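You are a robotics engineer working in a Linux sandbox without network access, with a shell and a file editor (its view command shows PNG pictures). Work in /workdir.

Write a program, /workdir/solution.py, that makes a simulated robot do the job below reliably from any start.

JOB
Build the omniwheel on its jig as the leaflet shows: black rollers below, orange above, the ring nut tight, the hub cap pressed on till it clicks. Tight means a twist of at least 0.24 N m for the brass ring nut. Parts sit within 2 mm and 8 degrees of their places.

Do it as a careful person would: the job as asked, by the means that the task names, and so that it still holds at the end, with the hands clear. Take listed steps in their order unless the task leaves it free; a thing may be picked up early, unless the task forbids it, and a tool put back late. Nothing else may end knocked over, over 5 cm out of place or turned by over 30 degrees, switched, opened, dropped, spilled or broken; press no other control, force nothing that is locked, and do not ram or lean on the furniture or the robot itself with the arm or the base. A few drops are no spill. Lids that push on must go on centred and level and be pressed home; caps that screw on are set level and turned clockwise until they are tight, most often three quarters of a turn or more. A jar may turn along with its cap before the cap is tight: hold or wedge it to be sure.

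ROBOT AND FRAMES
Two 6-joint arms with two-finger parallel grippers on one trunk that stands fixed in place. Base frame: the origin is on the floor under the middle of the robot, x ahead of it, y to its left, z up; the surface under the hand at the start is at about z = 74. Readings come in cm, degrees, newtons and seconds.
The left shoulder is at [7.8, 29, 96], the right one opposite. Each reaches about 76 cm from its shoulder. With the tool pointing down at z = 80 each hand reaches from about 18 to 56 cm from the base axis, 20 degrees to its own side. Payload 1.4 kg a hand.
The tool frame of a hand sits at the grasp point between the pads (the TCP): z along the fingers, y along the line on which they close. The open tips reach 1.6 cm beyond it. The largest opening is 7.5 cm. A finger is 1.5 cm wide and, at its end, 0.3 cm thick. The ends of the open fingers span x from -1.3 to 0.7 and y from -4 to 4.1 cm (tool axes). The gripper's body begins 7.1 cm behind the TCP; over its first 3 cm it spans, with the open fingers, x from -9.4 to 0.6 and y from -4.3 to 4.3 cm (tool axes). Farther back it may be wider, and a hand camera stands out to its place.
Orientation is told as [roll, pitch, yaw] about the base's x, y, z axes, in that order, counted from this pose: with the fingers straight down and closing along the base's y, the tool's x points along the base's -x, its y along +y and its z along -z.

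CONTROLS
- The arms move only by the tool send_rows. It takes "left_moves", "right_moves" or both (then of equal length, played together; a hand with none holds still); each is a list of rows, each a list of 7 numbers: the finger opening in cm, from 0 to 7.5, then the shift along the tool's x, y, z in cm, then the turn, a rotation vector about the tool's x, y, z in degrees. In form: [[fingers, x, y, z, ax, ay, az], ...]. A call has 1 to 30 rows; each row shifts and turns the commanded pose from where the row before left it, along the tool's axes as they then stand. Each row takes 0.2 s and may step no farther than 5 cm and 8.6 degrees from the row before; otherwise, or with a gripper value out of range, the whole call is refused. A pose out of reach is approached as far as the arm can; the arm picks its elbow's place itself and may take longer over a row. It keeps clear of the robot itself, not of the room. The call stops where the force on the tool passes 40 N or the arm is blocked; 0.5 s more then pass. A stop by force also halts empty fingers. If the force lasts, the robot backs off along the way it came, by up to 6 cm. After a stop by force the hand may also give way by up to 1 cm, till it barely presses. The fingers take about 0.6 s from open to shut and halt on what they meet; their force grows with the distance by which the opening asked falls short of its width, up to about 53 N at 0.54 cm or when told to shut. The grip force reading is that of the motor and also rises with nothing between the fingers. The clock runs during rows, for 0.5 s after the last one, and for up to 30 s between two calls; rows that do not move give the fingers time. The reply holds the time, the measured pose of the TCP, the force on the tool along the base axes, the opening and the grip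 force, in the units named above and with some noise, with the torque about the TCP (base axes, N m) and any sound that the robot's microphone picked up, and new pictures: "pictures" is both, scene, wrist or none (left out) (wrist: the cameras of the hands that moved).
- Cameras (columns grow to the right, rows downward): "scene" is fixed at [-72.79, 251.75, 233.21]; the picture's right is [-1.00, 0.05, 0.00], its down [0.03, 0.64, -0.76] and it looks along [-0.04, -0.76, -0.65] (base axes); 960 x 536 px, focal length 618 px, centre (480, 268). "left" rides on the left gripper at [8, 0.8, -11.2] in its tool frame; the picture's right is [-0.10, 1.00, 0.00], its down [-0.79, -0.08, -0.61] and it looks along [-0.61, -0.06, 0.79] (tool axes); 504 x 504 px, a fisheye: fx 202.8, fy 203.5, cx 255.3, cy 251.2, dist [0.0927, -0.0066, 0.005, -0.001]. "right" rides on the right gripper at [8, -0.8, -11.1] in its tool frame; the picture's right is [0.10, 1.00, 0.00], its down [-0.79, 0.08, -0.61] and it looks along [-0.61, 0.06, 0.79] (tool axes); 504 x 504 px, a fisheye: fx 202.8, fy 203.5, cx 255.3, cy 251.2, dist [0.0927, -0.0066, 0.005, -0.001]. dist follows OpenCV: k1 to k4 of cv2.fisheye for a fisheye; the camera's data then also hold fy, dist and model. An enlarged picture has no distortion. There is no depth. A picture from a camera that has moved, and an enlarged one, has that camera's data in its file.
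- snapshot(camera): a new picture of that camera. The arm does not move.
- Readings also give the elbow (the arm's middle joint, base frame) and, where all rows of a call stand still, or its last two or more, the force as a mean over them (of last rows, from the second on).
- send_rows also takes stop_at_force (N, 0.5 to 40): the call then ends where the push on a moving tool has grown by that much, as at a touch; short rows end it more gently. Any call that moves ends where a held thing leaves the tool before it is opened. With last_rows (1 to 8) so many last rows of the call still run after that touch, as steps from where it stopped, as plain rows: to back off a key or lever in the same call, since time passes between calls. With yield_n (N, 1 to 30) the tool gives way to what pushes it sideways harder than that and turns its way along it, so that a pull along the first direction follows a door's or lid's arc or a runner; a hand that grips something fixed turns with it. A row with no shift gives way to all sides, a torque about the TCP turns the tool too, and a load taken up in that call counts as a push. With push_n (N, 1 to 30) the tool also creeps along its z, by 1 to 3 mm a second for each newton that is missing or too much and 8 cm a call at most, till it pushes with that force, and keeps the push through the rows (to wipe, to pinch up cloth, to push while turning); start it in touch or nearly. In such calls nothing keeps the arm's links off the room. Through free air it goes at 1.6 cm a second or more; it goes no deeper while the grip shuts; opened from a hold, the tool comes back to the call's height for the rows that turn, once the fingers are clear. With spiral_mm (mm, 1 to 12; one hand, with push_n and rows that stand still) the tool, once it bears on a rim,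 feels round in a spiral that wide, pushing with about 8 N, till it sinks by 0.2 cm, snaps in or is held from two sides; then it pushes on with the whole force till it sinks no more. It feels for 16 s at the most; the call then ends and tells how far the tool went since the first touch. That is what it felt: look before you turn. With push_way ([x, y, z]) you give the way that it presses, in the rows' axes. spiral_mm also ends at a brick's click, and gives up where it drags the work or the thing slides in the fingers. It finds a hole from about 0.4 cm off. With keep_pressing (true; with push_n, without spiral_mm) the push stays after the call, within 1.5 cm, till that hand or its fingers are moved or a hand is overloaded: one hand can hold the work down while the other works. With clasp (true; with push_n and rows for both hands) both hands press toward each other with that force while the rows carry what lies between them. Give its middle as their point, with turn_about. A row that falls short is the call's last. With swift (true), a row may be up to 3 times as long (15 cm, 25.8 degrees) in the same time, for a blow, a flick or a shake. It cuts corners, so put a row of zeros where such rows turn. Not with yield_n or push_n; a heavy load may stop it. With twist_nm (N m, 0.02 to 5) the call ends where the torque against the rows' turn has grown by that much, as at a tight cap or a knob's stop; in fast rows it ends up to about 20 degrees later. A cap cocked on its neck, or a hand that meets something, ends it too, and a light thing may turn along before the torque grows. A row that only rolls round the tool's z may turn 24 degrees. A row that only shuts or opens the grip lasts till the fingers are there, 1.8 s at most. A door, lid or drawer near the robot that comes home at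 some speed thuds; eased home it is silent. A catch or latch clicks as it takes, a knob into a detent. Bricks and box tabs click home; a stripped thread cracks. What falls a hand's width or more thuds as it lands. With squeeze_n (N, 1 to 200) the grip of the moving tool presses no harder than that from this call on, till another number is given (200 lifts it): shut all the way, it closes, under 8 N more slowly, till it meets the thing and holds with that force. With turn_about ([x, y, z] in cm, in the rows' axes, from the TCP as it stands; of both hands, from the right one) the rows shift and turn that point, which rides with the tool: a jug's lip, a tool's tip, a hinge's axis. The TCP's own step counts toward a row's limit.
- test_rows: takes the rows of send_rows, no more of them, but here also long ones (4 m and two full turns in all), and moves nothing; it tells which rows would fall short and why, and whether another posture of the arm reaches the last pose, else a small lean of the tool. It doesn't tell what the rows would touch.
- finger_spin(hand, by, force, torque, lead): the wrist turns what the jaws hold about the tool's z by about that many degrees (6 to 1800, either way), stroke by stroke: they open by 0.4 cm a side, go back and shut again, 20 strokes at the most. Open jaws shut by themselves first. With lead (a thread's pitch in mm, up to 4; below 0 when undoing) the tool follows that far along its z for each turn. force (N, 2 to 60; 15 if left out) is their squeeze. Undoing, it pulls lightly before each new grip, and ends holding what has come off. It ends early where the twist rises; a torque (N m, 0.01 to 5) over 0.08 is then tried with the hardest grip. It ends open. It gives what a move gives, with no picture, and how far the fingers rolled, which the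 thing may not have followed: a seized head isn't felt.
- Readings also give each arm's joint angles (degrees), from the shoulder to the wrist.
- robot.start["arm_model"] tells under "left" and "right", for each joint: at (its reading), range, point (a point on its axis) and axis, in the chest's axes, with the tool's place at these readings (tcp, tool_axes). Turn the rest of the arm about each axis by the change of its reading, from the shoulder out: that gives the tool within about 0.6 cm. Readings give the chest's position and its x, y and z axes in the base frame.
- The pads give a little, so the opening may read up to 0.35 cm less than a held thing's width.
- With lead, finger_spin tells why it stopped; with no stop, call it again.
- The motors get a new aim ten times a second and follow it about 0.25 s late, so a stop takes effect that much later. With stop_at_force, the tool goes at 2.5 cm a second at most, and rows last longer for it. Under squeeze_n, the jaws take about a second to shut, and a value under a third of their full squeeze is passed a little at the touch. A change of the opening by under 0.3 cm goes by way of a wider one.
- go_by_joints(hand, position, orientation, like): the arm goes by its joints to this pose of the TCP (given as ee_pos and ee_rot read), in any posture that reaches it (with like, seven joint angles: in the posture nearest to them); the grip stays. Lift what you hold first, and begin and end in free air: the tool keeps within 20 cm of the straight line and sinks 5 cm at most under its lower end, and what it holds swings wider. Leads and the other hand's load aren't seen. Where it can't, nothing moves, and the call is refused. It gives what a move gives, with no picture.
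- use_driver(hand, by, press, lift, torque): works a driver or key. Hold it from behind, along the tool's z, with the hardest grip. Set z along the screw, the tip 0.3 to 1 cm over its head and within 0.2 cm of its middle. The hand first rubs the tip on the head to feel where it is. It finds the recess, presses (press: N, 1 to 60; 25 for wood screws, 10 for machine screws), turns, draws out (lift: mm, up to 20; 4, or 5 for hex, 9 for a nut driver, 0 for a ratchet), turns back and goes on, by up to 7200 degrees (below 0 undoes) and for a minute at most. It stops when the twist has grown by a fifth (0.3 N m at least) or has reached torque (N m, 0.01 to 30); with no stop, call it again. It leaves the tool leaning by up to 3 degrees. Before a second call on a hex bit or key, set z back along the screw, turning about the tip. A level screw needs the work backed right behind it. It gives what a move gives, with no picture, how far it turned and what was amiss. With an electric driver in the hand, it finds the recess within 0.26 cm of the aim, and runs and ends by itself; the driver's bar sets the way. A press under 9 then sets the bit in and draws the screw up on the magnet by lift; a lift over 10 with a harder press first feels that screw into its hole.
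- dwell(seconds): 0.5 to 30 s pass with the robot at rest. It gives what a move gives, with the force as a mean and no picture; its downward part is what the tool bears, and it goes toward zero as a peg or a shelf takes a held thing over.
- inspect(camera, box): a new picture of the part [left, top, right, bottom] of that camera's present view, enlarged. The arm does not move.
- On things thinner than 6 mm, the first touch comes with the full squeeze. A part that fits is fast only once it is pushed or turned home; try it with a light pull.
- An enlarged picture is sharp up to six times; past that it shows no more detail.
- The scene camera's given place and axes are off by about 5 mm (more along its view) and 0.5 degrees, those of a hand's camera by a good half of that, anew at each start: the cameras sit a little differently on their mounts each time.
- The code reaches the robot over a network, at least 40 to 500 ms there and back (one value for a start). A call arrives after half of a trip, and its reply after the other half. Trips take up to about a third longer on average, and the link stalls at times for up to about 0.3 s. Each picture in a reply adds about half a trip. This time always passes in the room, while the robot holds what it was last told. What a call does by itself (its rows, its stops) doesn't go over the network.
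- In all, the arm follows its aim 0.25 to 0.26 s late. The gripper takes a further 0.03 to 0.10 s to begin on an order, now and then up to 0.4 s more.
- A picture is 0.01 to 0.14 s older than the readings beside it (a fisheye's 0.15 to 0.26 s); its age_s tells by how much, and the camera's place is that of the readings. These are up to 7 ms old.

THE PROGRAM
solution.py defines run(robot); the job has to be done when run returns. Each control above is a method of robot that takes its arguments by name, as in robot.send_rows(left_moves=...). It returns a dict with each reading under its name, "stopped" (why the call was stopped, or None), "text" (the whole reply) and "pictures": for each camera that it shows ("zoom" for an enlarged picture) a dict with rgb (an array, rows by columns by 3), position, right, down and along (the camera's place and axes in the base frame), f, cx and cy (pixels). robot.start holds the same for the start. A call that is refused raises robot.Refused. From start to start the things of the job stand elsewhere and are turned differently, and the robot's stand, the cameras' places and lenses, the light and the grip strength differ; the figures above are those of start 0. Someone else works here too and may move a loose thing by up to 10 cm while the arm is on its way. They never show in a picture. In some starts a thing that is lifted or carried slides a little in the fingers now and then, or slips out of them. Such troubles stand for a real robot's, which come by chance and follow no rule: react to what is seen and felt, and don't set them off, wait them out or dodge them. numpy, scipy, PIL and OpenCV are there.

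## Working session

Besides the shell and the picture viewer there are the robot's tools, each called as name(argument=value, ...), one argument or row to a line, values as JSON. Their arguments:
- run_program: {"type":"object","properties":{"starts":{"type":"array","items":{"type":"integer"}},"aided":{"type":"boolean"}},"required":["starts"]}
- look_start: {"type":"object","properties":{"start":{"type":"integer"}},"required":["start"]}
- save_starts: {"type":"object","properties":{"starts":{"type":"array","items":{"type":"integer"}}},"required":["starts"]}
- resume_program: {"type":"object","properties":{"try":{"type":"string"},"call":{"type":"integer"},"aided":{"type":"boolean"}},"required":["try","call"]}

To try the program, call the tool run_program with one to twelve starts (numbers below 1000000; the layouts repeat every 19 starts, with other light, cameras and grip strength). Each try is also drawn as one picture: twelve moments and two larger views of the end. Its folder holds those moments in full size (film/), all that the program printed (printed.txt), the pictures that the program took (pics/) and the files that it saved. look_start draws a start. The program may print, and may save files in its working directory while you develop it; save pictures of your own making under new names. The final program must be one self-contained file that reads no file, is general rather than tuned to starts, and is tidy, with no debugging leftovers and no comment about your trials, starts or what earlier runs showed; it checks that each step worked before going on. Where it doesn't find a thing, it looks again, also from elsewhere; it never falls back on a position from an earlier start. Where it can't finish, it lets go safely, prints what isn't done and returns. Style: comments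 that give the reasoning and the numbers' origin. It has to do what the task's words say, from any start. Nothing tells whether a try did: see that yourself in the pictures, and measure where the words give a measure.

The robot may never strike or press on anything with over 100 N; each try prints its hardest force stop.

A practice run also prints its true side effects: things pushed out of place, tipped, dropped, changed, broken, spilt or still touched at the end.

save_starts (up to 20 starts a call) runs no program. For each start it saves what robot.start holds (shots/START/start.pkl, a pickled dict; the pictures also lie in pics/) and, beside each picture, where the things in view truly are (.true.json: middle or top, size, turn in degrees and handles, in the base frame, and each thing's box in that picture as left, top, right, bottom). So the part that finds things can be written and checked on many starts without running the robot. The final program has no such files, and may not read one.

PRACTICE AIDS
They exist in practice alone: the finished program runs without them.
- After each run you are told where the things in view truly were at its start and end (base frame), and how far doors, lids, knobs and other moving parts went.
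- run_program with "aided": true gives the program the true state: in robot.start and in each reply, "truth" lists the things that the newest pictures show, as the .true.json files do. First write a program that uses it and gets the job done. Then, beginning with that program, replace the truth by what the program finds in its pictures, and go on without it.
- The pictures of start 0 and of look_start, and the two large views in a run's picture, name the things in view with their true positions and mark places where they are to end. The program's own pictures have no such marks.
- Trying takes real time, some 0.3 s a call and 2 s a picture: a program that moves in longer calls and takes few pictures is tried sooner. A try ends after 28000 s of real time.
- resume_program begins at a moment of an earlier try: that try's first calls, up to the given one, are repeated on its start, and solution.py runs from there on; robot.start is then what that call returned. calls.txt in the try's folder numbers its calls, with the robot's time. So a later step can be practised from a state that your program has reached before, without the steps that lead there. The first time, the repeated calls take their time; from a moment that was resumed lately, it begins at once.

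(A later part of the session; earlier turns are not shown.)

```bash
cd /workdir && cat src/c_zkinds.py; grep -h "LINE at" runs/03[5-8]_start*/notes.txt | sed 's/.*drop //' | sort -n | uniq -c | awk '{printf "%s:%s ", $2,$1}'
```

```text
# ---------------------------------------------------------------- how each kind of thing is found, held and fitted

PAD_OUTLINE = along_path(np.array([[0.6, 0, -1], [0.6, 0, TIP], [-0.62, 0, TIP], [-2.85, 0, -1]]))[:, :3]


class Grip:
    """A way to hold a part: the tool's pose in the part's frame, and the width between the pads."""

    def __init__(self, tool, width, cost=0.0):
        self.tool, self.width, self.cost = tool, width, cost


def pitched_grips(point, yaws, depth, width, cost=0.0, pitches=(-30, -15, 0, 10, 20, 28, 35, 42, 48, 53)):
    """Grips with a level closing line and the fingertips sunk by depth below the point, evenly on both sides of it."""
    grips = []
    for pitch in pitches:
        turn = ry(-pitch) @ DOWN
        ahead, _, up = apply(turn, PAD_OUTLINE).T
        sunk = ahead[up < up.min() + depth]
        tool = shift(-(sunk.min() + sunk.max()) / 2, 0, -up.min() - depth) @ turn
        grips += [Grip(shift(*point) @ rz(yaw) @ tool, width, cost) for yaw in yaws]
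    return grips


def yaws(step, span=360):
    return np.array([rz(yaw) for yaw in np.arange(0, span, step)])


class Look:
    """One way a thing may lie. spots: (height, radius of its colour, radius at which that colour has ended);
    poses: the turns to try in a close picture; floors: the heights of what it may lie on;
    rarity: by how much this look has to fit better than the usual one to be believed."""

    def __init__(self, spots, poses, floors=(0,), rarity=0.0):
        self.spots, self.poses, self.floors, self.rarity = spots, poses, floors, rarity


class Kind:
    """turns: those that leave the part as it is. seats: its places in the frame of its holder, the part that takes it.
    mouth, entry: how far over its seat the close fit begins, and where it is clear of the work altogether.
    drops: the least and the greatest height over its seat at which it is let go. weight: in N."""

    def __init__(self, name, shape, colour, looks, count=1, turns=None, grips=(), holder=None, seats=(),
                 mouth=0.0, entry=0.0, drops=(0.0, 0.2), weight=0.1):
        self.name, self.shape, self.colour, self.looks, self.count = name, shape, colour, looks, count
        self.turns, self.grips, self.holder, self.seats = turns, grips, holder, seats
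        self.mouth, self.entry, self.drops, self.weight = mouth, entry, drops, weight


SHAFT_TOP, STUD_TOP, SOCKET_DEPTH = 5.7, 8.32, 0.55
THREAD = 0.85           # the nut slides down the stud to this height over its seat; the rest takes six turns
EASY_COST = 12          # a part that can't be picked and fitted for less is first laid ready in a better place
ONLY_TO_FETCH = 30      # the cost of a grip that is good for moving a part, but not for fitting it


def fallen_grips(pose, point, depth, width):
    """Grips for a part that lies the wrong way up. Taken at one steep pitch and set down at the opposite one, it makes a quarter turn."""
    grips = pitched_grips(point, [0, 180], depth, width, pitches=(0, 25, 38, 50))
    return [Grip(inv(pose) @ grip.tool, width, ONLY_TO_FETCH) for grip in grips]


def disc_kind(name, shape, colour, face, grips, tooth, height):
    """A disc whose seat is at this height on the hub. Pinching its nearest tooth reaches 4.6 cm farther."""
    by_tooth = pitched_grips((*polar(4.6, [tooth])[0], face), [tooth + 180], min(face - 0.25, 1), 2.57, ONLY_TO_FETCH, (35, 42, 48))
    return Kind(name, shape, colour, [Look([(face, 4.5, 5.8)], yaws(6, 60))], 1, yaws(60), grips + by_tooth,
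                WHEEL_HUB, [shift(z=height)], SHAFT_TOP - height, STUD_TOP - height, weight=0.6)


def roller_kind(colour, holder, face, turned):
    """A roller is held round its barrel or by the ends of its pins. The fingers can't enter the disc, so
    they take it by their very tips, which lets its barrel into the pocket before they open.
    Out of a tight corner it is fetched by one half of the barrel; out of a groove, by its top or askew by the pins."""
    by_pins = rz(90) @ DOWN @ shift(-0.2, 0, 0.35 - TIP)
    grips = pitched_grips((0, 0, 0), [0], 0.55, 2.0) + [Grip(by_pins, 3.2)]
    for point, width in (((-0.8, 0, 0), 2.0), ((0.8, 0, 0), 2.0), ((0, 0, 0.8), 1.94)):
        grips += pitched_grips(point, [0], 0.55, width, EASY_COST, (0, 20, 35, 48))
    grips += [Grip(rz(askew) @ by_pins @ shift(0.3), 3.2, EASY_COST) for askew in (-12, 0, 12)]
    turns = np.array([rz(flip) @ rx(roll) for flip in (0, 180) for roll in range(-60, 61, 6)])
    seats = [turn @ rz(turned) @ shift(AXLE_RADIUS, 0, face - SLOT_DEPTH + PIN_RADIUS) @ rz(90) for turn in yaws(60)]
    lying = Look([(1.1, 0.8, 2.2)], shift(z=1) @ yaws(12, 180), (0, 0.8, 2))
    leaning_on_a_pin = Look([], shift(z=1.38) @ yaws(20) @ ry(52), rarity=0.1)
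    return Kind(colour + " roller", ROLLER, colour, [lying, leaning_on_a_pin], 6, turns, grips, holder, seats, 1.25, 1.25, (0.22, 1.0))


FIXED_JIG = Kind("jig", JIG, "dark", [Look([(0.9, 5, 7.5)], yaws(6, 180))])
FIXED_RACK = Kind("rack", RACK, "steel", [Look([(0.5, 5.5, 8.5)], yaws(4, 180))], 2)
HUB_TOPPLED = shift(3.5, 0, 1.77) @ ry(-97)
WHEEL_HUB = Kind("hub", HUB, "plain",
                 [Look([(7.6, 0.6, 2.2), (6.2, 0.6, 2.6), (0.5, 1.8, 3)], yaws(10, 60), (0, 0.8)),
                  Look([(1.3, 4, 4.8), (1.3, 0.9, 4.8)], yaws(10) @ HUB_TOPPLED, rarity=0.05)], 1, yaws(60),
                 pitched_grips((0, 0, 5.5), [90], 1.8, 2.2) + fallen_grips(HUB_TOPPLED, (0, 0, 1.35), 0.9, 2.45)
                 + fallen_grips(HUB_TOPPLED @ rz(30), (0.5, 0, 1.4), 0.45, 2.2),
                 FIXED_JIG, [shift(z=3.0 - SOCKET_DEPTH) @ rz(30)], SOCKET_DEPTH, SOCKET_DEPTH, weight=0.8)
GREY_DISC = disc_kind("grey disc", GREY, "grey", 1.3, pitched_grips((0, 0, 1.3), [90], 0.95, 2 * POCKET_FLOOR), 30, 0.7)
WHITE_DISC = disc_kind("white disc", WHITE, "white", 2.15, pitched_grips((0, 0, 2.15), [0], 0.95, 2 * POCKET_FLOOR), 0, 2.0)
BLUE_DISC = disc_kind("blue disc", BLUE, "blue", 0.9, pitched_grips((0, 0, 2.5), [90], 1.2, 3.5), 0, 4.18)
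BLACK_ROLLER = roller_kind("black", GREY_DISC, 1.3, 0)
ORANGE_ROLLER = roller_kind("orange", WHITE_DISC, 2.15, 30)
NUT_ON_EDGE = shift(0.45, 0, 1.68) @ ry(-90)
RING_NUT = Kind("ring nut", NUT, "brass",
                [Look([(0.8, 1.6, 2.6)], yaws(360), (0, 0.8, 2)), Look([], yaws(15, 180) @ NUT_ON_EDGE, rarity=0.1)], 1, yaws(10),
                pitched_grips((0, 0, 0.9), [0], 0.68, 3.36) + fallen_grips(NUT_ON_EDGE, (-0.3, 0, 1.68), 0.6, 3.36),
                WHEEL_HUB, [shift(z=6.7)], 1.62, 1.62, (THREAD, THREAD), 0.4)
CAP_ON_EDGE, CAP_OVERTURNED = shift(0.6, 0, 1.2) @ ry(-90), shift(z=1.2) @ ry(180)
HUB_CAP = Kind("hub cap", CAP, "red",
               [Look([(1, 0.9, 2.2)], yaws(360), (0, 0.8, 2)), Look([], yaws(15) @ CAP_ON_EDGE, rarity=0.1),
                Look([], yaws(360) @ CAP_OVERTURNED)], 1, yaws(10),
               pitched_grips((0, 0, 1.2), [0], 0.85, 2.4) + fallen_grips(CAP_ON_EDGE, (-0.4, 0, 1.2), 0.6, 2.4)
               + fallen_grips(CAP_OVERTURNED, (0, 0, 1.2), 0.7, 2.4),
               WHEEL_HUB, [shift(z=7.8)], 0.55, 0.55, (0.15, 0.15))     # it slides on to 0.3 cm over its seat, and is pressed from there
LEAFLET = [WHEEL_HUB, GREY_DISC, BLACK_ROLLER, WHITE_DISC, ORANGE_ROLLER, BLUE_DISC, RING_NUT, HUB_CAP]
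# Large things are looked for first, since they hide and carry the small ones.
SEARCH_ORDER = [FIXED_RACK, WHITE_DISC, GREY_DISC, BLUE_DISC, WHEEL_HUB, RING_NUT, HUB_CAP, ORANGE_ROLLER, BLACK_ROLLER]
0.0:227 0.15:31 0.22:154 0.24:3 0.25:10 0.26:7 0.27:13 0.28:19 0.29:17 0.3:9 0.31:9 0.32:21 0.33:23 0.34:7 0.35:6 0.36:9 0.37:8 0.38:14 0.39:11 0.4:65 0.41:18 0.42:12 0.43:8 0.44:13 0.45:16 0.46:18 0.47:18 0.48:11 0.49:17 0.5:5 0.51:2 0.52:4 0.53:9 0.54:5 0.56:2 0.57:2 0.58:5 0.6:1 0.63:3 0.64:1 0.65:3 0.66:4 0.67:1 0.68:2 0.69:2 0.7:2 0.72:1 0.73:1 0.74:2 0.75:1 0.76:3 0.77:3 0.79:2 0.8:2 0.81:6 0.82:2 0.83:4 0.84:3 0.85:59 0.86:6 0.87:8 0.88:8 0.89:4 0.9:5 0.91:4 0.92:5 0.93:2 0.94:3 0.95:3 0.96:3 0.97:6 0.98:5 0.99:6 1.0:6 1.01:4 1.02:3 1.03:7 1.04:5 1.05:7 1.06:3 1.07:4 1.08:3 1.09:2 1.1:6 1.11:3 1.12:2 1.13:3 1.14:2 1.16:1 1.17:1 1.18:2 1.19:2 1.2:2 1.25:14 
```

```bash
cd /workdir && awk -F'[][ ]' '$2>=295 && $2<=385' runs/038_start108/notes.txt | grep -v -E "glide|work True|sits" | cut -c1-170
```

```text
[295 504]  refine black roller left True sup 0.69 moved [-0.08 -0.04 -0.1  -0.22 -0.04 -0.72] at [78.57 28.58 75.11]
[297 509]     push 2 F [ 4.  -0.2 -0.3] T [-0.07 -0.03 -0.01] yaw 179.1 lag [ 1.12 -0.01  2.78 -0.32 -4.28  0.07] z 76.49 gap 0.0
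[298 512]     push 2 F [-0.8  0.1  3.6] T [ 0.03  0.01 -0.03] yaw 178.87 lag [ 1.2  -0.46  2.91 -0.48 -4.59 -0.56] z 76.82 gap 0.0
[301 518]  refine black roller left True sup 0.73 moved [-0.11 -0.33  0.11  0.6   0.05 -8.37] at [76.64 28.33 75.22]
[301 518] PLAN black roller [76.64 28.33 75.22] NONE 0.2s
[301 518] PLAN black roller [76.64 28.33 75.22] left w 1.94 open 2.54 drop 0.0 p14/r42 p20/r0 seat 1 [-12.4 -10.2   1. ] 0.7s
[303 523]  refine black roller left True sup 0.8 moved [-0.04  0.01 -0.02 -0.25 -0.02 -0.85] at [76.61 28.34 75.2 ]
[306 530]    fingers 0 -> 1.71 16.9
[307 531]    STOPPED stopped in row 4 (left hand): the held thing left the tool; the commanded pose is now the measured one
[307 531] !SLIPPED [75.4  28.38 77.4 ] 0.0
[308 533]    fingers 2.54 -> 2.52 0.0
[316 543]  measure black roller left [77.5 28.5 74. ] [77.63 28.03 75.11] tilt 0.32 sup 0.68 col 0.97
[318 546]  refine black roller left True sup 0.72 moved [-0.11  0.15  0.05  0.23  0.02  0.31] at [77.52 28.18 75.16]
[318 546] PLAN black roller [77.52 28.18 75.16] NONE 0.1s
[318 546] PLAN black roller [77.52 28.18 75.16] left w 1.94 open 2.54 drop 0.0 p14/r42 p20/r0 seat 1 [-12.4 -10.2   1. ] 0.2s
[320 550]  refine black roller left True sup 0.8 moved [-0.18  0.04 -0.27 -0.32 -0.03 -0.85] at [77.34 28.22 74.9 ]
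[331 568] !nopick
[333 572]  refine black roller left True sup 0.71 moved [ 0.18 -0.01  0.3  -0.01 -0.    0.61] at [77.51 28.21 75.19]
[333 572] PLAN black roller [77.51 28.21 75.19] NONE 0.4s
[333 572] PLAN black roller [77.51 28.21 75.19] left w 1.94 open 2.54 drop 0.0 p15/r42 p20/r0 seat 1 [-12.4 -10.2   1. ] 1.0s
[335 576]  refine black roller left True sup 0.8 moved [-0.03  0.06 -0.02 -0.1  -0.01 -0.73] at [77.49 28.27 75.18]
[338 583]    STOPPED stopped in row 2 (left hand): the held thing left the tool; the commanded pose is now the measured one
[338 583]    fingers 0 -> 0.0 7.3
[339 584]    fingers 2.54 -> 2.52 0.0
[339 584] !nopick
[342 589]  measure black roller left [77.49 28.27 74.18] [80.   28.42 75.2 ] tilt 0.36 sup 0.74 col 0.97
[342 589]  refine black roller left True sup 0.74 moved [2.52 0.15 0.02 0.24 0.03 1.  ] at [80.   28.42 75.2 ]
[342 589] PLAN black roller [80.   28.42 75.2 ] NONE 0.1s
[342 589] PLAN black roller [80.   28.42 75.2 ] NONE 0.3s
[342 589] PLAN black roller [80.   28.42 75.2 ] NONE 0.1s
[342 589] REACH black roller [80.   28.42 75.2 ] axis -84.14 ('left', np.float64(65.99999999999999), 2.0)
[344 594]  refine black roller left True sup 0.73 moved [-0.11 -0.02 -0.02 -0.4  -0.02 -1.46] at [79.9  28.4  75.18]
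[348 602]     push 2 F [ 7.5  0.5 -1.2] T [-0.05  0.04  0.  ] yaw 179.06 lag [ 1.09 -0.18  2.8  -0.43 -4.21 -0.1 ] z 76.52 gap 0.0
[349 605]     push 2 F [ 1.8 -1.   2.4] T [-0.04 -0.03  0.02] yaw 178.9 lag [ 1.21 -0.21  2.9  -0.42 -4.63 -0.22] z 76.81 gap 0.0
[352 611]  refine black roller left True sup 0.72 moved [-0.19 -0.12  0.08  0.46  0.03  0.15] at [77.91 28.33 75.26]
[352 611] PLAN black roller [77.91 28.33 75.26] NONE 0.2s
[352 611] PLAN black roller [77.91 28.33 75.26] NONE 0.3s
[352 611] PLAN black roller [77.91 28.33 75.26] NONE 0.2s
[352 611] REACH black roller [77.91 28.33 75.26] axis -85.34 ('left', np.float64(65.99999999999999), 2.0)
[354 616]  refine black roller left True sup 0.69 moved [-0.04 -0.03 -0.12 -0.57 -0.02 -1.28] at [77.87 28.29 75.14]
[360 627]     push 2 F [ 0.5 -0.2  1.3] T [0.01 0.03 0.03] yaw 178.74 lag [ 1.09 -0.07  2.68 -0.31 -3.86 -0.03] z 76.47 gap 0.0
[361 630]     push 2 F [ 1.7 -1.3  2. ] T [-0.03  0.03 -0.05] yaw 178.64 lag [ 1.28 -0.19  2.77 -0.38 -4.67 -0.24] z 76.74 gap 0.0
[364 636]  refine black roller left True sup 0.59 moved [-0.22 -0.06  0.13  0.57  0.02 -0.03] at [75.84 28.29 75.27]
[364 636] PLAN black roller [75.84 28.29 75.27] NONE 0.7s
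[364 636] PLAN black roller [75.84 28.29 75.27] left w 1.94 open 2.54 drop 0.0 p25/r42 p35/r-6 seat 1 [-12.4 -10.2   1. ] 1.5s
[366 641]  refine black roller left True sup 0.79 moved [ 0.05  0.02 -0.13 -0.2  -0.01 -0.85] at [75.9  28.31 75.14]
[373 653] !nopick
[375 657]  refine black roller left True sup 0.61 moved [0.18 0.   0.17 0.2  0.01 0.02] at [76.08 28.31 75.31]
[375 657] PLAN black roller [76.08 28.31 75.31] NONE 0.2s
[375 657] PLAN black roller [76.08 28.31 75.31] left w 1.94 open 2.54 drop 0.0 p0/r-42 p-0/r0 seat 1 [-12.4 -10.2   1. ] 0.5s
[377 661]  refine black roller left True sup 0.67 moved [-0.01 -0.1  -0.31 -0.48  0.01 -0.8 ] at [76.07 28.21 75.  ]
[380 667] !nopick
[382 671]  measure black roller left [76.07 28.21 74.  ] [76.59 28.36 75.24] tilt 0.79 sup 0.63 col 0.96
[382 671]  refine black roller left True sup 0.69 moved [ 0.51  0.15  0.24  0.84 -0.02  2.17] at [76.59 28.36 75.24]
[382 671] PLAN black roller [76.59 28.36 75.24] NONE 0.2s
[382 671] PLAN black roller [76.59 28.36 75.24] left w 1.94 open 2.54 drop 0.0 p14/r42 p20/r0 seat 1 [-12.4 -10.2   1. ] 0.4s
[384 676]  refine black roller left True sup 0.77 moved [-0.01 -0.14 -0.07 -0.46 -0.01 -1.91] at [76.58 28.22 75.16]
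```

```bash
cd /workdir && awk -F'[][ ]' '$2>=384 && $2<=400' runs/038_start108/notes.txt | grep -v -E "glide|work True|sits" | cut -c1-170; echo; awk -F'[][ ]' '$2>=532 && $2<=560' runs/038_start108/notes.txt | grep -v -E "work True|sits" | cut -c1-170; echo; grep -H "w 1.94" runs/03[5-8]_start*/notes.txt | cut -c1-160
```

```text
[384 676]  refine black roller left True sup 0.77 moved [-0.01 -0.14 -0.07 -0.46 -0.01 -1.91] at [76.58 28.22 75.16]
[389 686]    fingers 0 -> 1.84 16.0
[392 696]    fingers 2.54 -> 2.56 0.1
[395 700]  refine black roller left True sup 0.79 moved [ 0.07 -0.12  0.11  0.04  0.22 -0.48] at [36.07 -0.12 75.11]
[395 700] PLAN black roller [36.07 -0.12 75.11] left w 3.2 open 4.7 drop 0.81 p-6/r-0 p12/r0 seat 5 [ 3.44 -2.03  4.17] 1.0s
[397 705]  refine black roller left True sup 0.63 moved [-0.04  0.1   0.01 -0.24 -0.2   0.35] at [36.02 -0.02 75.11]

[533 966] INSTALLED orange roller
[535 972]  refine orange roller right True sup 0.71 moved [0.07 0.11 0.07 0.13 0.05 0.25] at [ 47.79 -14.04  76.06]
[535 972] PLAN orange roller [ 47.79 -14.04  76.06] right w 3.2 open 4.7 drop 0.9 p0/r2 p36/r0 seat 0 [2.06 3.43 6.32] 1.1s
[537 976]  refine orange roller right True sup 0.54 moved [-0.06  0.    0.06  0.51 -0.73 -0.14] at [ 47.73 -14.04  76.13]
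[538 977]     glide [-0.28  0.1  -1.23] err [0.06 0.   0.14] rot 0.18 F [-0.3 -0.7 -0.1] Tz 0.02
[539 979]     glide [-0.06 -0.   -0.14] err [ 0.01 -0.03  0.06] rot 0.08 F [-2.1 -1.4 -0.4] Tz 0.01
[540 981]     glide [-0.01  0.03 -1.76] err [-0.01 -0.04  0.08] rot 0.11 F [-2.7 -0.5  0.5] Tz -0.01
[541 984]    fingers 0 -> 3.35 16.4
[542 986]    STOPPED stopped in row 6 (right hand): the held thing left the tool; the commanded pose is now the measured one
[542 986] !SLIPPED [ 48.93 -10.55  78.15] 1.87
[543 988]    fingers 3.8 -> 3.78 0.0
[544 990]     glide [-0.07 -0.09  1.29] err [ 0.03 -0.13  0.01] rot 0.14 F [ 6.2  3.  -0.3] Tz -0.02
[550 995]  measure orange roller right [ 48. -14.  74.] [ 47.73 -14.17  75.73] tilt 43.23 sup 0.84 col 1.0
[551 995]  refine orange roller right True sup 0.84 moved [-0.   -0.    0.02 -0.21  0.19  0.26] at [ 47.73 -14.17  75.74]
[551 995] PLAN orange roller [ 47.73 -14.17  75.74] NONE 0.4s
[551 995] PLAN orange roller [ 47.73 -14.17  75.74] right w 1.94 open 3.44 drop 0.0 p4/r15 p48/r6 seat 3 [-12.4 -10.2   1. ] 0.7s
[553 1001]  refine orange roller right True sup 0.82 moved [-0.03  0.06  0.13 -1.21  0.51  0.76] at [ 47.7  -14.12  75.87]
[554 1003]     glide [-0.16  0.08 -1.15] err [ 0.03 -0.   -0.09] rot 0.22 F [ 1.3 -0.3 -1. ] Tz 0.01
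[555 1006]     glide [-0.03  0.   -1.61] err [-0.09 -0.07 -0.15] rot 0.29 F [ 1.7 -0.7 -0.2] Tz 0.0
[556 1007]     glide [0.09 0.07 0.15] err [-0.16 -0.06 -0.21] rot 0.29 F [-1.4  0.  -0.2] Tz 0.0
[557 1009]     glide [0.16 0.06 0.21] err [-0.07 -0.03 -0.07] rot 0.23 F [ 2.   0.8 -0.8] Tz 0.03
[558 1012]    fingers 0 -> 1.84 15.5
[559 1014]     glide [ 0.2  -0.18  0.19] err [-0.06  0.01 -0.04] rot 0.16 F [0.6 0.  0. ] Tz -0.02
[560 1016]     glide [ 0.06 -0.01  1.04] err [-0.02  0.08 -0.05] rot 0.17 F [1.2 0.3 0.7] Tz 0.03

runs/036_start14/notes.txt:[490 784] PLAN black roller [44.6  31.04 75.63] left w 1.94 open 3.44 drop 0.0 p19/r1 p20/r0 seat 1 [-12.66  -9.11   1.  ] 0.8s
runs/037_start0/notes.txt:[514 889] PLAN orange roller [70.24 -1.06 75.1 ] right w 1.94 open 3.44 drop 0.0 p43/r24 p48/r6 seat 3 [-11.73  -9.53   1.  ] 0.2s
runs/037_start11/notes.txt:[247 407] PLAN black roller [63.29 10.03 74.93] left w 1.94 open 2.94 drop 0.0 p0/r30 p-0/r0 seat 1 [-11.14 -10.81   1.  ] 1.5s
runs/037_start11/notes.txt:[285 479] PLAN black roller [69.14 12.58 75.05] left w 1.94 open 2.94 drop 0.0 p28/r36 p35/r0 seat 1 [-11.14 -10.81   1.  ] 0.3s
runs/037_start11/notes.txt:[511 895] PLAN orange roller [66.43 -0.58 75.33] left w 1.94 open 2.54 drop 0.0 p14/r-42 p20/r0 seat 1 [-11.14 -10.81   1.  ] 0.4s
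runs/037_start13/notes.txt:[274 472] PLAN black roller [77.44 28.75 75.32] left w 1.94 open 2.54 drop 0.0 p14/r42 p20/r0 seat 1 [-12.25 -10.24   1.  ] 0.7s
runs/037_start13/notes.txt:[456 818] PLAN orange roller [70.11 -1.14 75.34] left w 1.94 open 2.94 drop 0.0 p38/r32 p48/r-6 seat 1 [-12.25 -10.24   1.  ] 0.6s
runs/037_start14/notes.txt:[194 302] PLAN black roller [44.67 30.91 75.59] left w 1.94 open 3.44 drop 0.0 p20/r2 p20/r0 seat 1 [-12.66  -9.12   1.  ] 0.9s
runs/037_start7/notes.txt:[332 524] PLAN black roller [63.13  6.22 75.3 ] left w 1.94 open 3.44 drop 0.0 p18/r-30 p20/r0 seat 1 [-11.24  -5.46   1.  ] 0.3s
runs/038_start100/notes.txt:[572 957] PLAN orange roller [ 69.19 -22.79  74.66] right w 1.94 open 2.94 drop 0.0 p31/r-24 p35/r6 seat 3 [-13.11  -8.32   1.  ] 0.
runs/038_start101/notes.txt:[77 113] PLAN black roller [52.67 -3.62 75.87] left w 1.94 open 3.44 drop 0.0 p31/r-24 p34/r-12 seat 1 [-16.27   0.49   1.  ] 1.0s
runs/038_start101/notes.txt:[287 521] PLAN black roller [69.61 -7.38 75.12] right w 1.94 open 3.44 drop 0.0 p30/r-30 p35/r0 seat 3 [-12.27   4.99   1.  ] 1.3s
runs/038_start102/notes.txt:[291 462] PLAN black roller [63.07  6.27 75.1 ] left w 1.94 open 2.54 drop 0.0 p15/r-42 p20/r0 seat 1 [-11.25  -5.47   1.  ] 0.4s
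runs/038_start102/notes.txt:[320 510] PLAN black roller [63.27  6.34 74.82] left w 1.94 open 2.54 drop 0.0 p16/r-36 p20/r0 seat 1 [-11.25  -5.47   1.  ] 0.5s
runs/038_start104/notes.txt:[288 467] PLAN black roller [69.07  7.26 75.05] left w 1.94 open 3.44 drop 0.0 p43/r24 p48/r-6 seat 1 [-13.39  -6.63   1.  ] 0.6s
runs/038_start104/notes.txt:[597 1021] PLAN orange roller [ 73.9  -15.99  74.96] right w 1.94 open 2.94 drop 0.0 p40/r30 p48/r6 seat 3 [-11.89 -11.63   1.  ] 0.
runs/038_start104/notes.txt:[606 1037] PLAN orange roller [ 74.34 -15.5   75.05] right w 1.94 open 2.94 drop 0.0 p28/r36 p35/r6 seat 3 [-11.89 -11.63   1.  ] 0.
runs/038_start106/notes.txt:[175 281] PLAN black roller [63.68 10.2  75.08] left w 1.94 open 3.44 drop 0.0 p17/r30 p20/r0 seat 1 [-11.17 -10.76   1.  ] 0.8s
runs/038_start106/notes.txt:[277 474] PLAN black roller [69.09 12.37 75.05] left w 1.94 open 2.94 drop 0.0 p28/r36 p35/r0 seat 1 [-11.17 -10.76   1.  ] 0.2s
runs/038_start106/notes.txt:[477 862] PLAN orange roller [66.6  -0.69 75.16] left w 1.94 open 2.54 drop 0.0 p14/r-42 p20/r0 seat 1 [-11.17 -10.76   1.  ] 0.3s
runs/038_start108/notes.txt:[301 518] PLAN black roller [76.64 28.33 75.22] left w 1.94 open 2.54 drop 0.0 p14/r42 p20/r0 seat 1 [-12.4 -10.2   1. ] 0.7s
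runs/038_start108/notes.txt:[318 546] PLAN black roller [77.52 28.18 75.16] left w 1.94 open 2.54 drop 0.0 p14/r42 p20/r0 seat 1 [-12.4 -10.2   1. ] 0.2s
runs/038_start108/notes.txt:[333 572] PLAN black roller [77.51 28.21 75.19] left w 1.94 open 2.54 drop 0.0 p15/r42 p20/r0 seat 1 [-12.4 -10.2   1. ] 1.0s
runs/038_start108/notes.txt:[364 636] PLAN black roller [75.84 28.29 75.27] left w 1.94 open 2.54 drop 0.0 p25/r42 p35/r-6 seat 1 [-12.4 -10.2   1. ] 1.5s
runs/038_start108/notes.txt:[375 657] PLAN black roller [76.08 28.31 75.31] left w 1.94 open 2.54 drop 0.0 p0/r-42 p-0/r0 seat 1 [-12.4 -10.2   1. ] 0.5s
runs/038_start108/notes.txt:[382 671] PLAN black roller [76.59 28.36 75.24] left w 1.94 open 2.54 drop 0.0 p14/r42 p20/r0 seat 1 [-12.4 -10.2   1. ] 0.4s
runs/038_start108/notes.txt:[551 995] PLAN orange roller [ 47.73 -14.17  75.74] right w 1.94 open 3.44 drop 0.0 p4/r15 p48/r6 seat 3 [-12.4 -10.2   1. ] 0.7s
runs/038_start108/notes.txt:[604 1094] PLAN orange roller [70.8  -1.02 75.06] left w 1.94 open 3.44 drop 0.0 p40/r30 p48/r-6 seat 1 [-12.4 -10.2   1. ] 0.3s
```

```bash
cd /workdir && grep -H -A12 "REACH" runs/03[0-7]_start*/notes.txt | grep -E "REACH|PLAN|nopick|SLIP" | grep -v NONE | cut -c6-170 | head -50
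```

```text
032_start15/notes.txt:[289 464] REACH black roller [67.48 -1.43 75.1 ] axis -7.05 ('left', np.float64(65.99999999999999), 2.0)
032_start15/notes.txt:[298 484] REACH black roller [67.23 -1.43 75.09] axis -12.05 ('left', np.float64(65.99999999999999), 2.0)
032_start15/notes.txt-[306 504] PLAN black roller [64.95 -0.18 75.29] right w 3.2 open 4.7 drop 0.0 p48/r0 p6/r0 seat 1 [-11.03  -5.65   1.  ] 0.2s
032_start2/notes.txt:[328 532] REACH black roller [67.06 -1.79 75.08] axis -8.96 ('left', np.float64(50.99999999999997), 2.0)
032_start2/notes.txt-[336 551] PLAN black roller [64.35 -0.68 75.2 ] right w 3.2 open 4.7 drop 0.0 p48/r1 p-18/r-0 seat 1 [-16.05 -14.17   1.  ] 0.6s
032_start2/notes.txt:[746 1284] REACH orange roller [47.18  8.8  75.99] axis -19.68 None
032_start2/notes.txt:[747 1284] REACH orange roller [47.23  8.95 76.02] axis -20.0 None
032_start2/notes.txt:[748 1284] REACH orange roller [47.22  8.96 76.05] axis -20.07 None
032_start2/notes.txt:[749 1284] REACH orange roller [47.2   8.96 76.08] axis -20.17 None
032_start3/notes.txt:[448 759] REACH orange roller [67.04  9.71 75.12] axis 88.51 ('left', np.float64(56.999999999999986), 2.0)
032_start3/notes.txt:[457 780] REACH orange roller [65.21 10.35 75.06] axis 88.47 ('left', np.float64(45.0), 2.0)
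032_start3/notes.txt:[468 803] REACH orange roller [63.67 10.88 75.05] axis 89.1 ('left', np.float64(45.0), 2.0)
032_start3/notes.txt:[476 822] REACH orange roller [62.08 11.42 75.  ] axis 88.51 ('left', np.float64(45.0), 2.0)
032_start3/notes.txt:[513 893] REACH orange roller [66.3  -3.68 75.05] axis 3.2 ('left', np.float64(50.99999999999997), 2.0)
032_start5/notes.txt:[460 829] REACH orange roller [ 69.16 -22.87  74.72] axis 57.38 ('right', np.float64(63.0), 2.0)
032_start5/notes.txt-[469 850] PLAN orange roller [ 67.43 -22.59  74.86] right w 3.2 open 4.7 drop 0.0 p42/r0 p-0/r0 seat 1 [-13.17  -8.2    1.  ] 1.6s
032_start5/notes.txt:[509 928] REACH orange roller [65.08  4.42 75.22] axis 16.75 ('left', np.float64(45.0), 2.0)
032_start5/notes.txt:[517 948] REACH orange roller [63.47  5.43 75.13] axis 29.82 ('left', np.float64(45.0), 2.0)
032_start5/notes.txt-[525 967] PLAN orange roller [61.71  6.68 75.1 ] left w 3.2 open 4.7 drop 0.88 p36/r-0 p12/r0 seat 5 [4.   0.08 6.32] 1.1s
032_start6/notes.txt:[81 124] REACH black roller [52.52 -3.65 75.9 ] axis 4.1 ('right', np.float64(45.0), 2.0)
032_start6/notes.txt-[91 151] PLAN black roller [48.34 -9.95 75.85] right w 2.0 open 3.5 drop 0.0 p-1/r-0 p-0/r0 seat 3 [-15.16  10.53   1.  ] 1.0s
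032_start6/notes.txt:[296 555] REACH black roller [69.48 -7.4  75.18] axis 47.91 ('right', np.float64(48.0), 2.0)
032_start6/notes.txt:[307 579] REACH black roller [67.78 -7.39 75.09] axis 65.18 ('right', np.float64(45.0), 2.0)
032_start6/notes.txt:[315 599] REACH black roller [65.97 -7.69 75.15] axis 80.89 ('left', np.float64(50.99999999999997), 2.0)
033_start11/notes.txt:[209 335] REACH black roller [63.44 10.03 75.17] axis -78.44 ('left', np.float64(48.0), 2.0)
033_start11/notes.txt:[219 357] REACH black roller [61.66 10.58 75.18] axis -83.25 ('left', np.float64(45.0), 2.0)
033_start11/notes.txt:[227 377] REACH black roller [60.14 11.07 75.2 ] axis -88.18 ('left', np.float64(45.0), 2.0)
033_start11/notes.txt-[236 399] PLAN black roller [58.71 11.62 75.06] left w 3.2 open 4.7 drop 0.0 p30/r-1 p-0/r0 seat 3 [-11.11 -10.8    1.  ] 0.8s
033_start12/notes.txt:[543 959] REACH blue disc [71.87 -5.27 75.43] axis 10.75 ('right', np.float64(72.0), 2.0)
033_start12/notes.txt-[551 979] PLAN blue disc [68.76 -6.21 74.18] right w 2.57 open 4.07 drop 0.0 p42/r0 p42/r0 seat 3 [-19.09  -0.14   0.  ] 0.1s
033_start16/notes.txt:[475 735] REACH orange roller [64.95  3.84 75.18] axis 69.2 ('left', np.float64(48.0), 2.0)
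033_start16/notes.txt-[485 760] PLAN orange roller [62.78  4.12 75.21] right w 2.0 open 3.0 drop 0.0 p47/r-12 p48/r0 seat 3 [-11.48  -1.02   1.  ] 1.6s
033_start2/notes.txt:[279 441] REACH black roller [66.94 -1.85 74.88] axis -9.14 ('left', np.float64(48.0), 2.0)
033_start2/notes.txt-[287 460] PLAN black roller [64.63 -0.53 75.17] left w 2.0 open 3.5 drop 0.0 p48/r-6 p48/r0 seat 1 [-18.06   3.8    1.  ] 0.6s
033_start7/notes.txt:[250 408] REACH black roller [62.93  6.27 75.16] axis 37.62 ('left', np.float64(45.0), 2.0)
033_start7/notes.txt-[259 429] PLAN black roller [60.92 27.62 75.14] left w 2.0 open 3.5 drop 0.22 p42/r-0 p30/r-42 seat 1 [0.04 4.   4.17] 0.8s
033_start9/notes.txt:[299 463] REACH black roller [69.36  7.44 75.14] axis -19.3 ('left', np.float64(54.0), 2.0)
033_start9/notes.txt-[307 482] PLAN black roller [67.34  7.95 75.84] left w 2.0 open 2.6 drop 0.0 p44/r14 p-15/r0 seat 2 [-15.33  -8.16   1.  ] 0.1s
033_start9/notes.txt:[507 848] REACH orange roller [ 73.63 -16.37  74.62] axis -60.05 ('right', np.float64(63.0), 2.0)
037_start11/notes.txt:[503 876] REACH orange roller [67.87 -1.79 75.12] axis 69.24 ('left', np.float64(63.0), 2.0)
037_start11/notes.txt-[511 895] PLAN orange roller [66.43 -0.58 75.33] left w 1.94 open 2.54 drop 0.0 p14/r-42 p20/r0 seat 1 [-11.14 -10.81   1.  ] 0.4s
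037_start11/notes.txt:[712 1331] REACH hub cap [68.07  5.9  74.59] axis 20.12 ('left', np.float64(50.99999999999997), 2.0)
037_start11/notes.txt-[721 1351] PLAN hub cap [64.73  7.39 74.07] left w 2.4 open 3.9 drop 0.4 p48/r-0 p48/r0 seat 0 [ 0.    0.   10.25] 0.1s
037_start13/notes.txt:[247 410] REACH black roller [81.2  29.69 75.14] axis -55.75 ('left', np.float64(68.99999999999999), 1.1)
037_start13/notes.txt:[255 429] REACH black roller [80.77 29.55 75.29] axis -62.46 ('left', np.float64(68.99999999999999), 1.5)
037_start13/notes.txt:[266 452] REACH black roller [79.52 29.09 75.23] axis -71.09 ('left', np.float64(65.99999999999999), 2.0)
037_start13/notes.txt-[274 472] PLAN black roller [77.44 28.75 75.32] left w 1.94 open 2.54 drop 0.0 p14/r42 p20/r0 seat 1 [-12.25 -10.24   1.  ] 0.7s
037_start18/notes.txt:[503 835] REACH ring nut [ 58.75 -29.38  74.21] axis -0.37 ('right', np.float64(45.0), 2.0)
037_start18/notes.txt-[511 852] PLAN ring nut [ 54.83 -29.14  74.09] right w 3.36 open 4.86 drop 0.85 p20/r0 p20/r0 seat 0 [0.   0.   9.15] 0.2s
```

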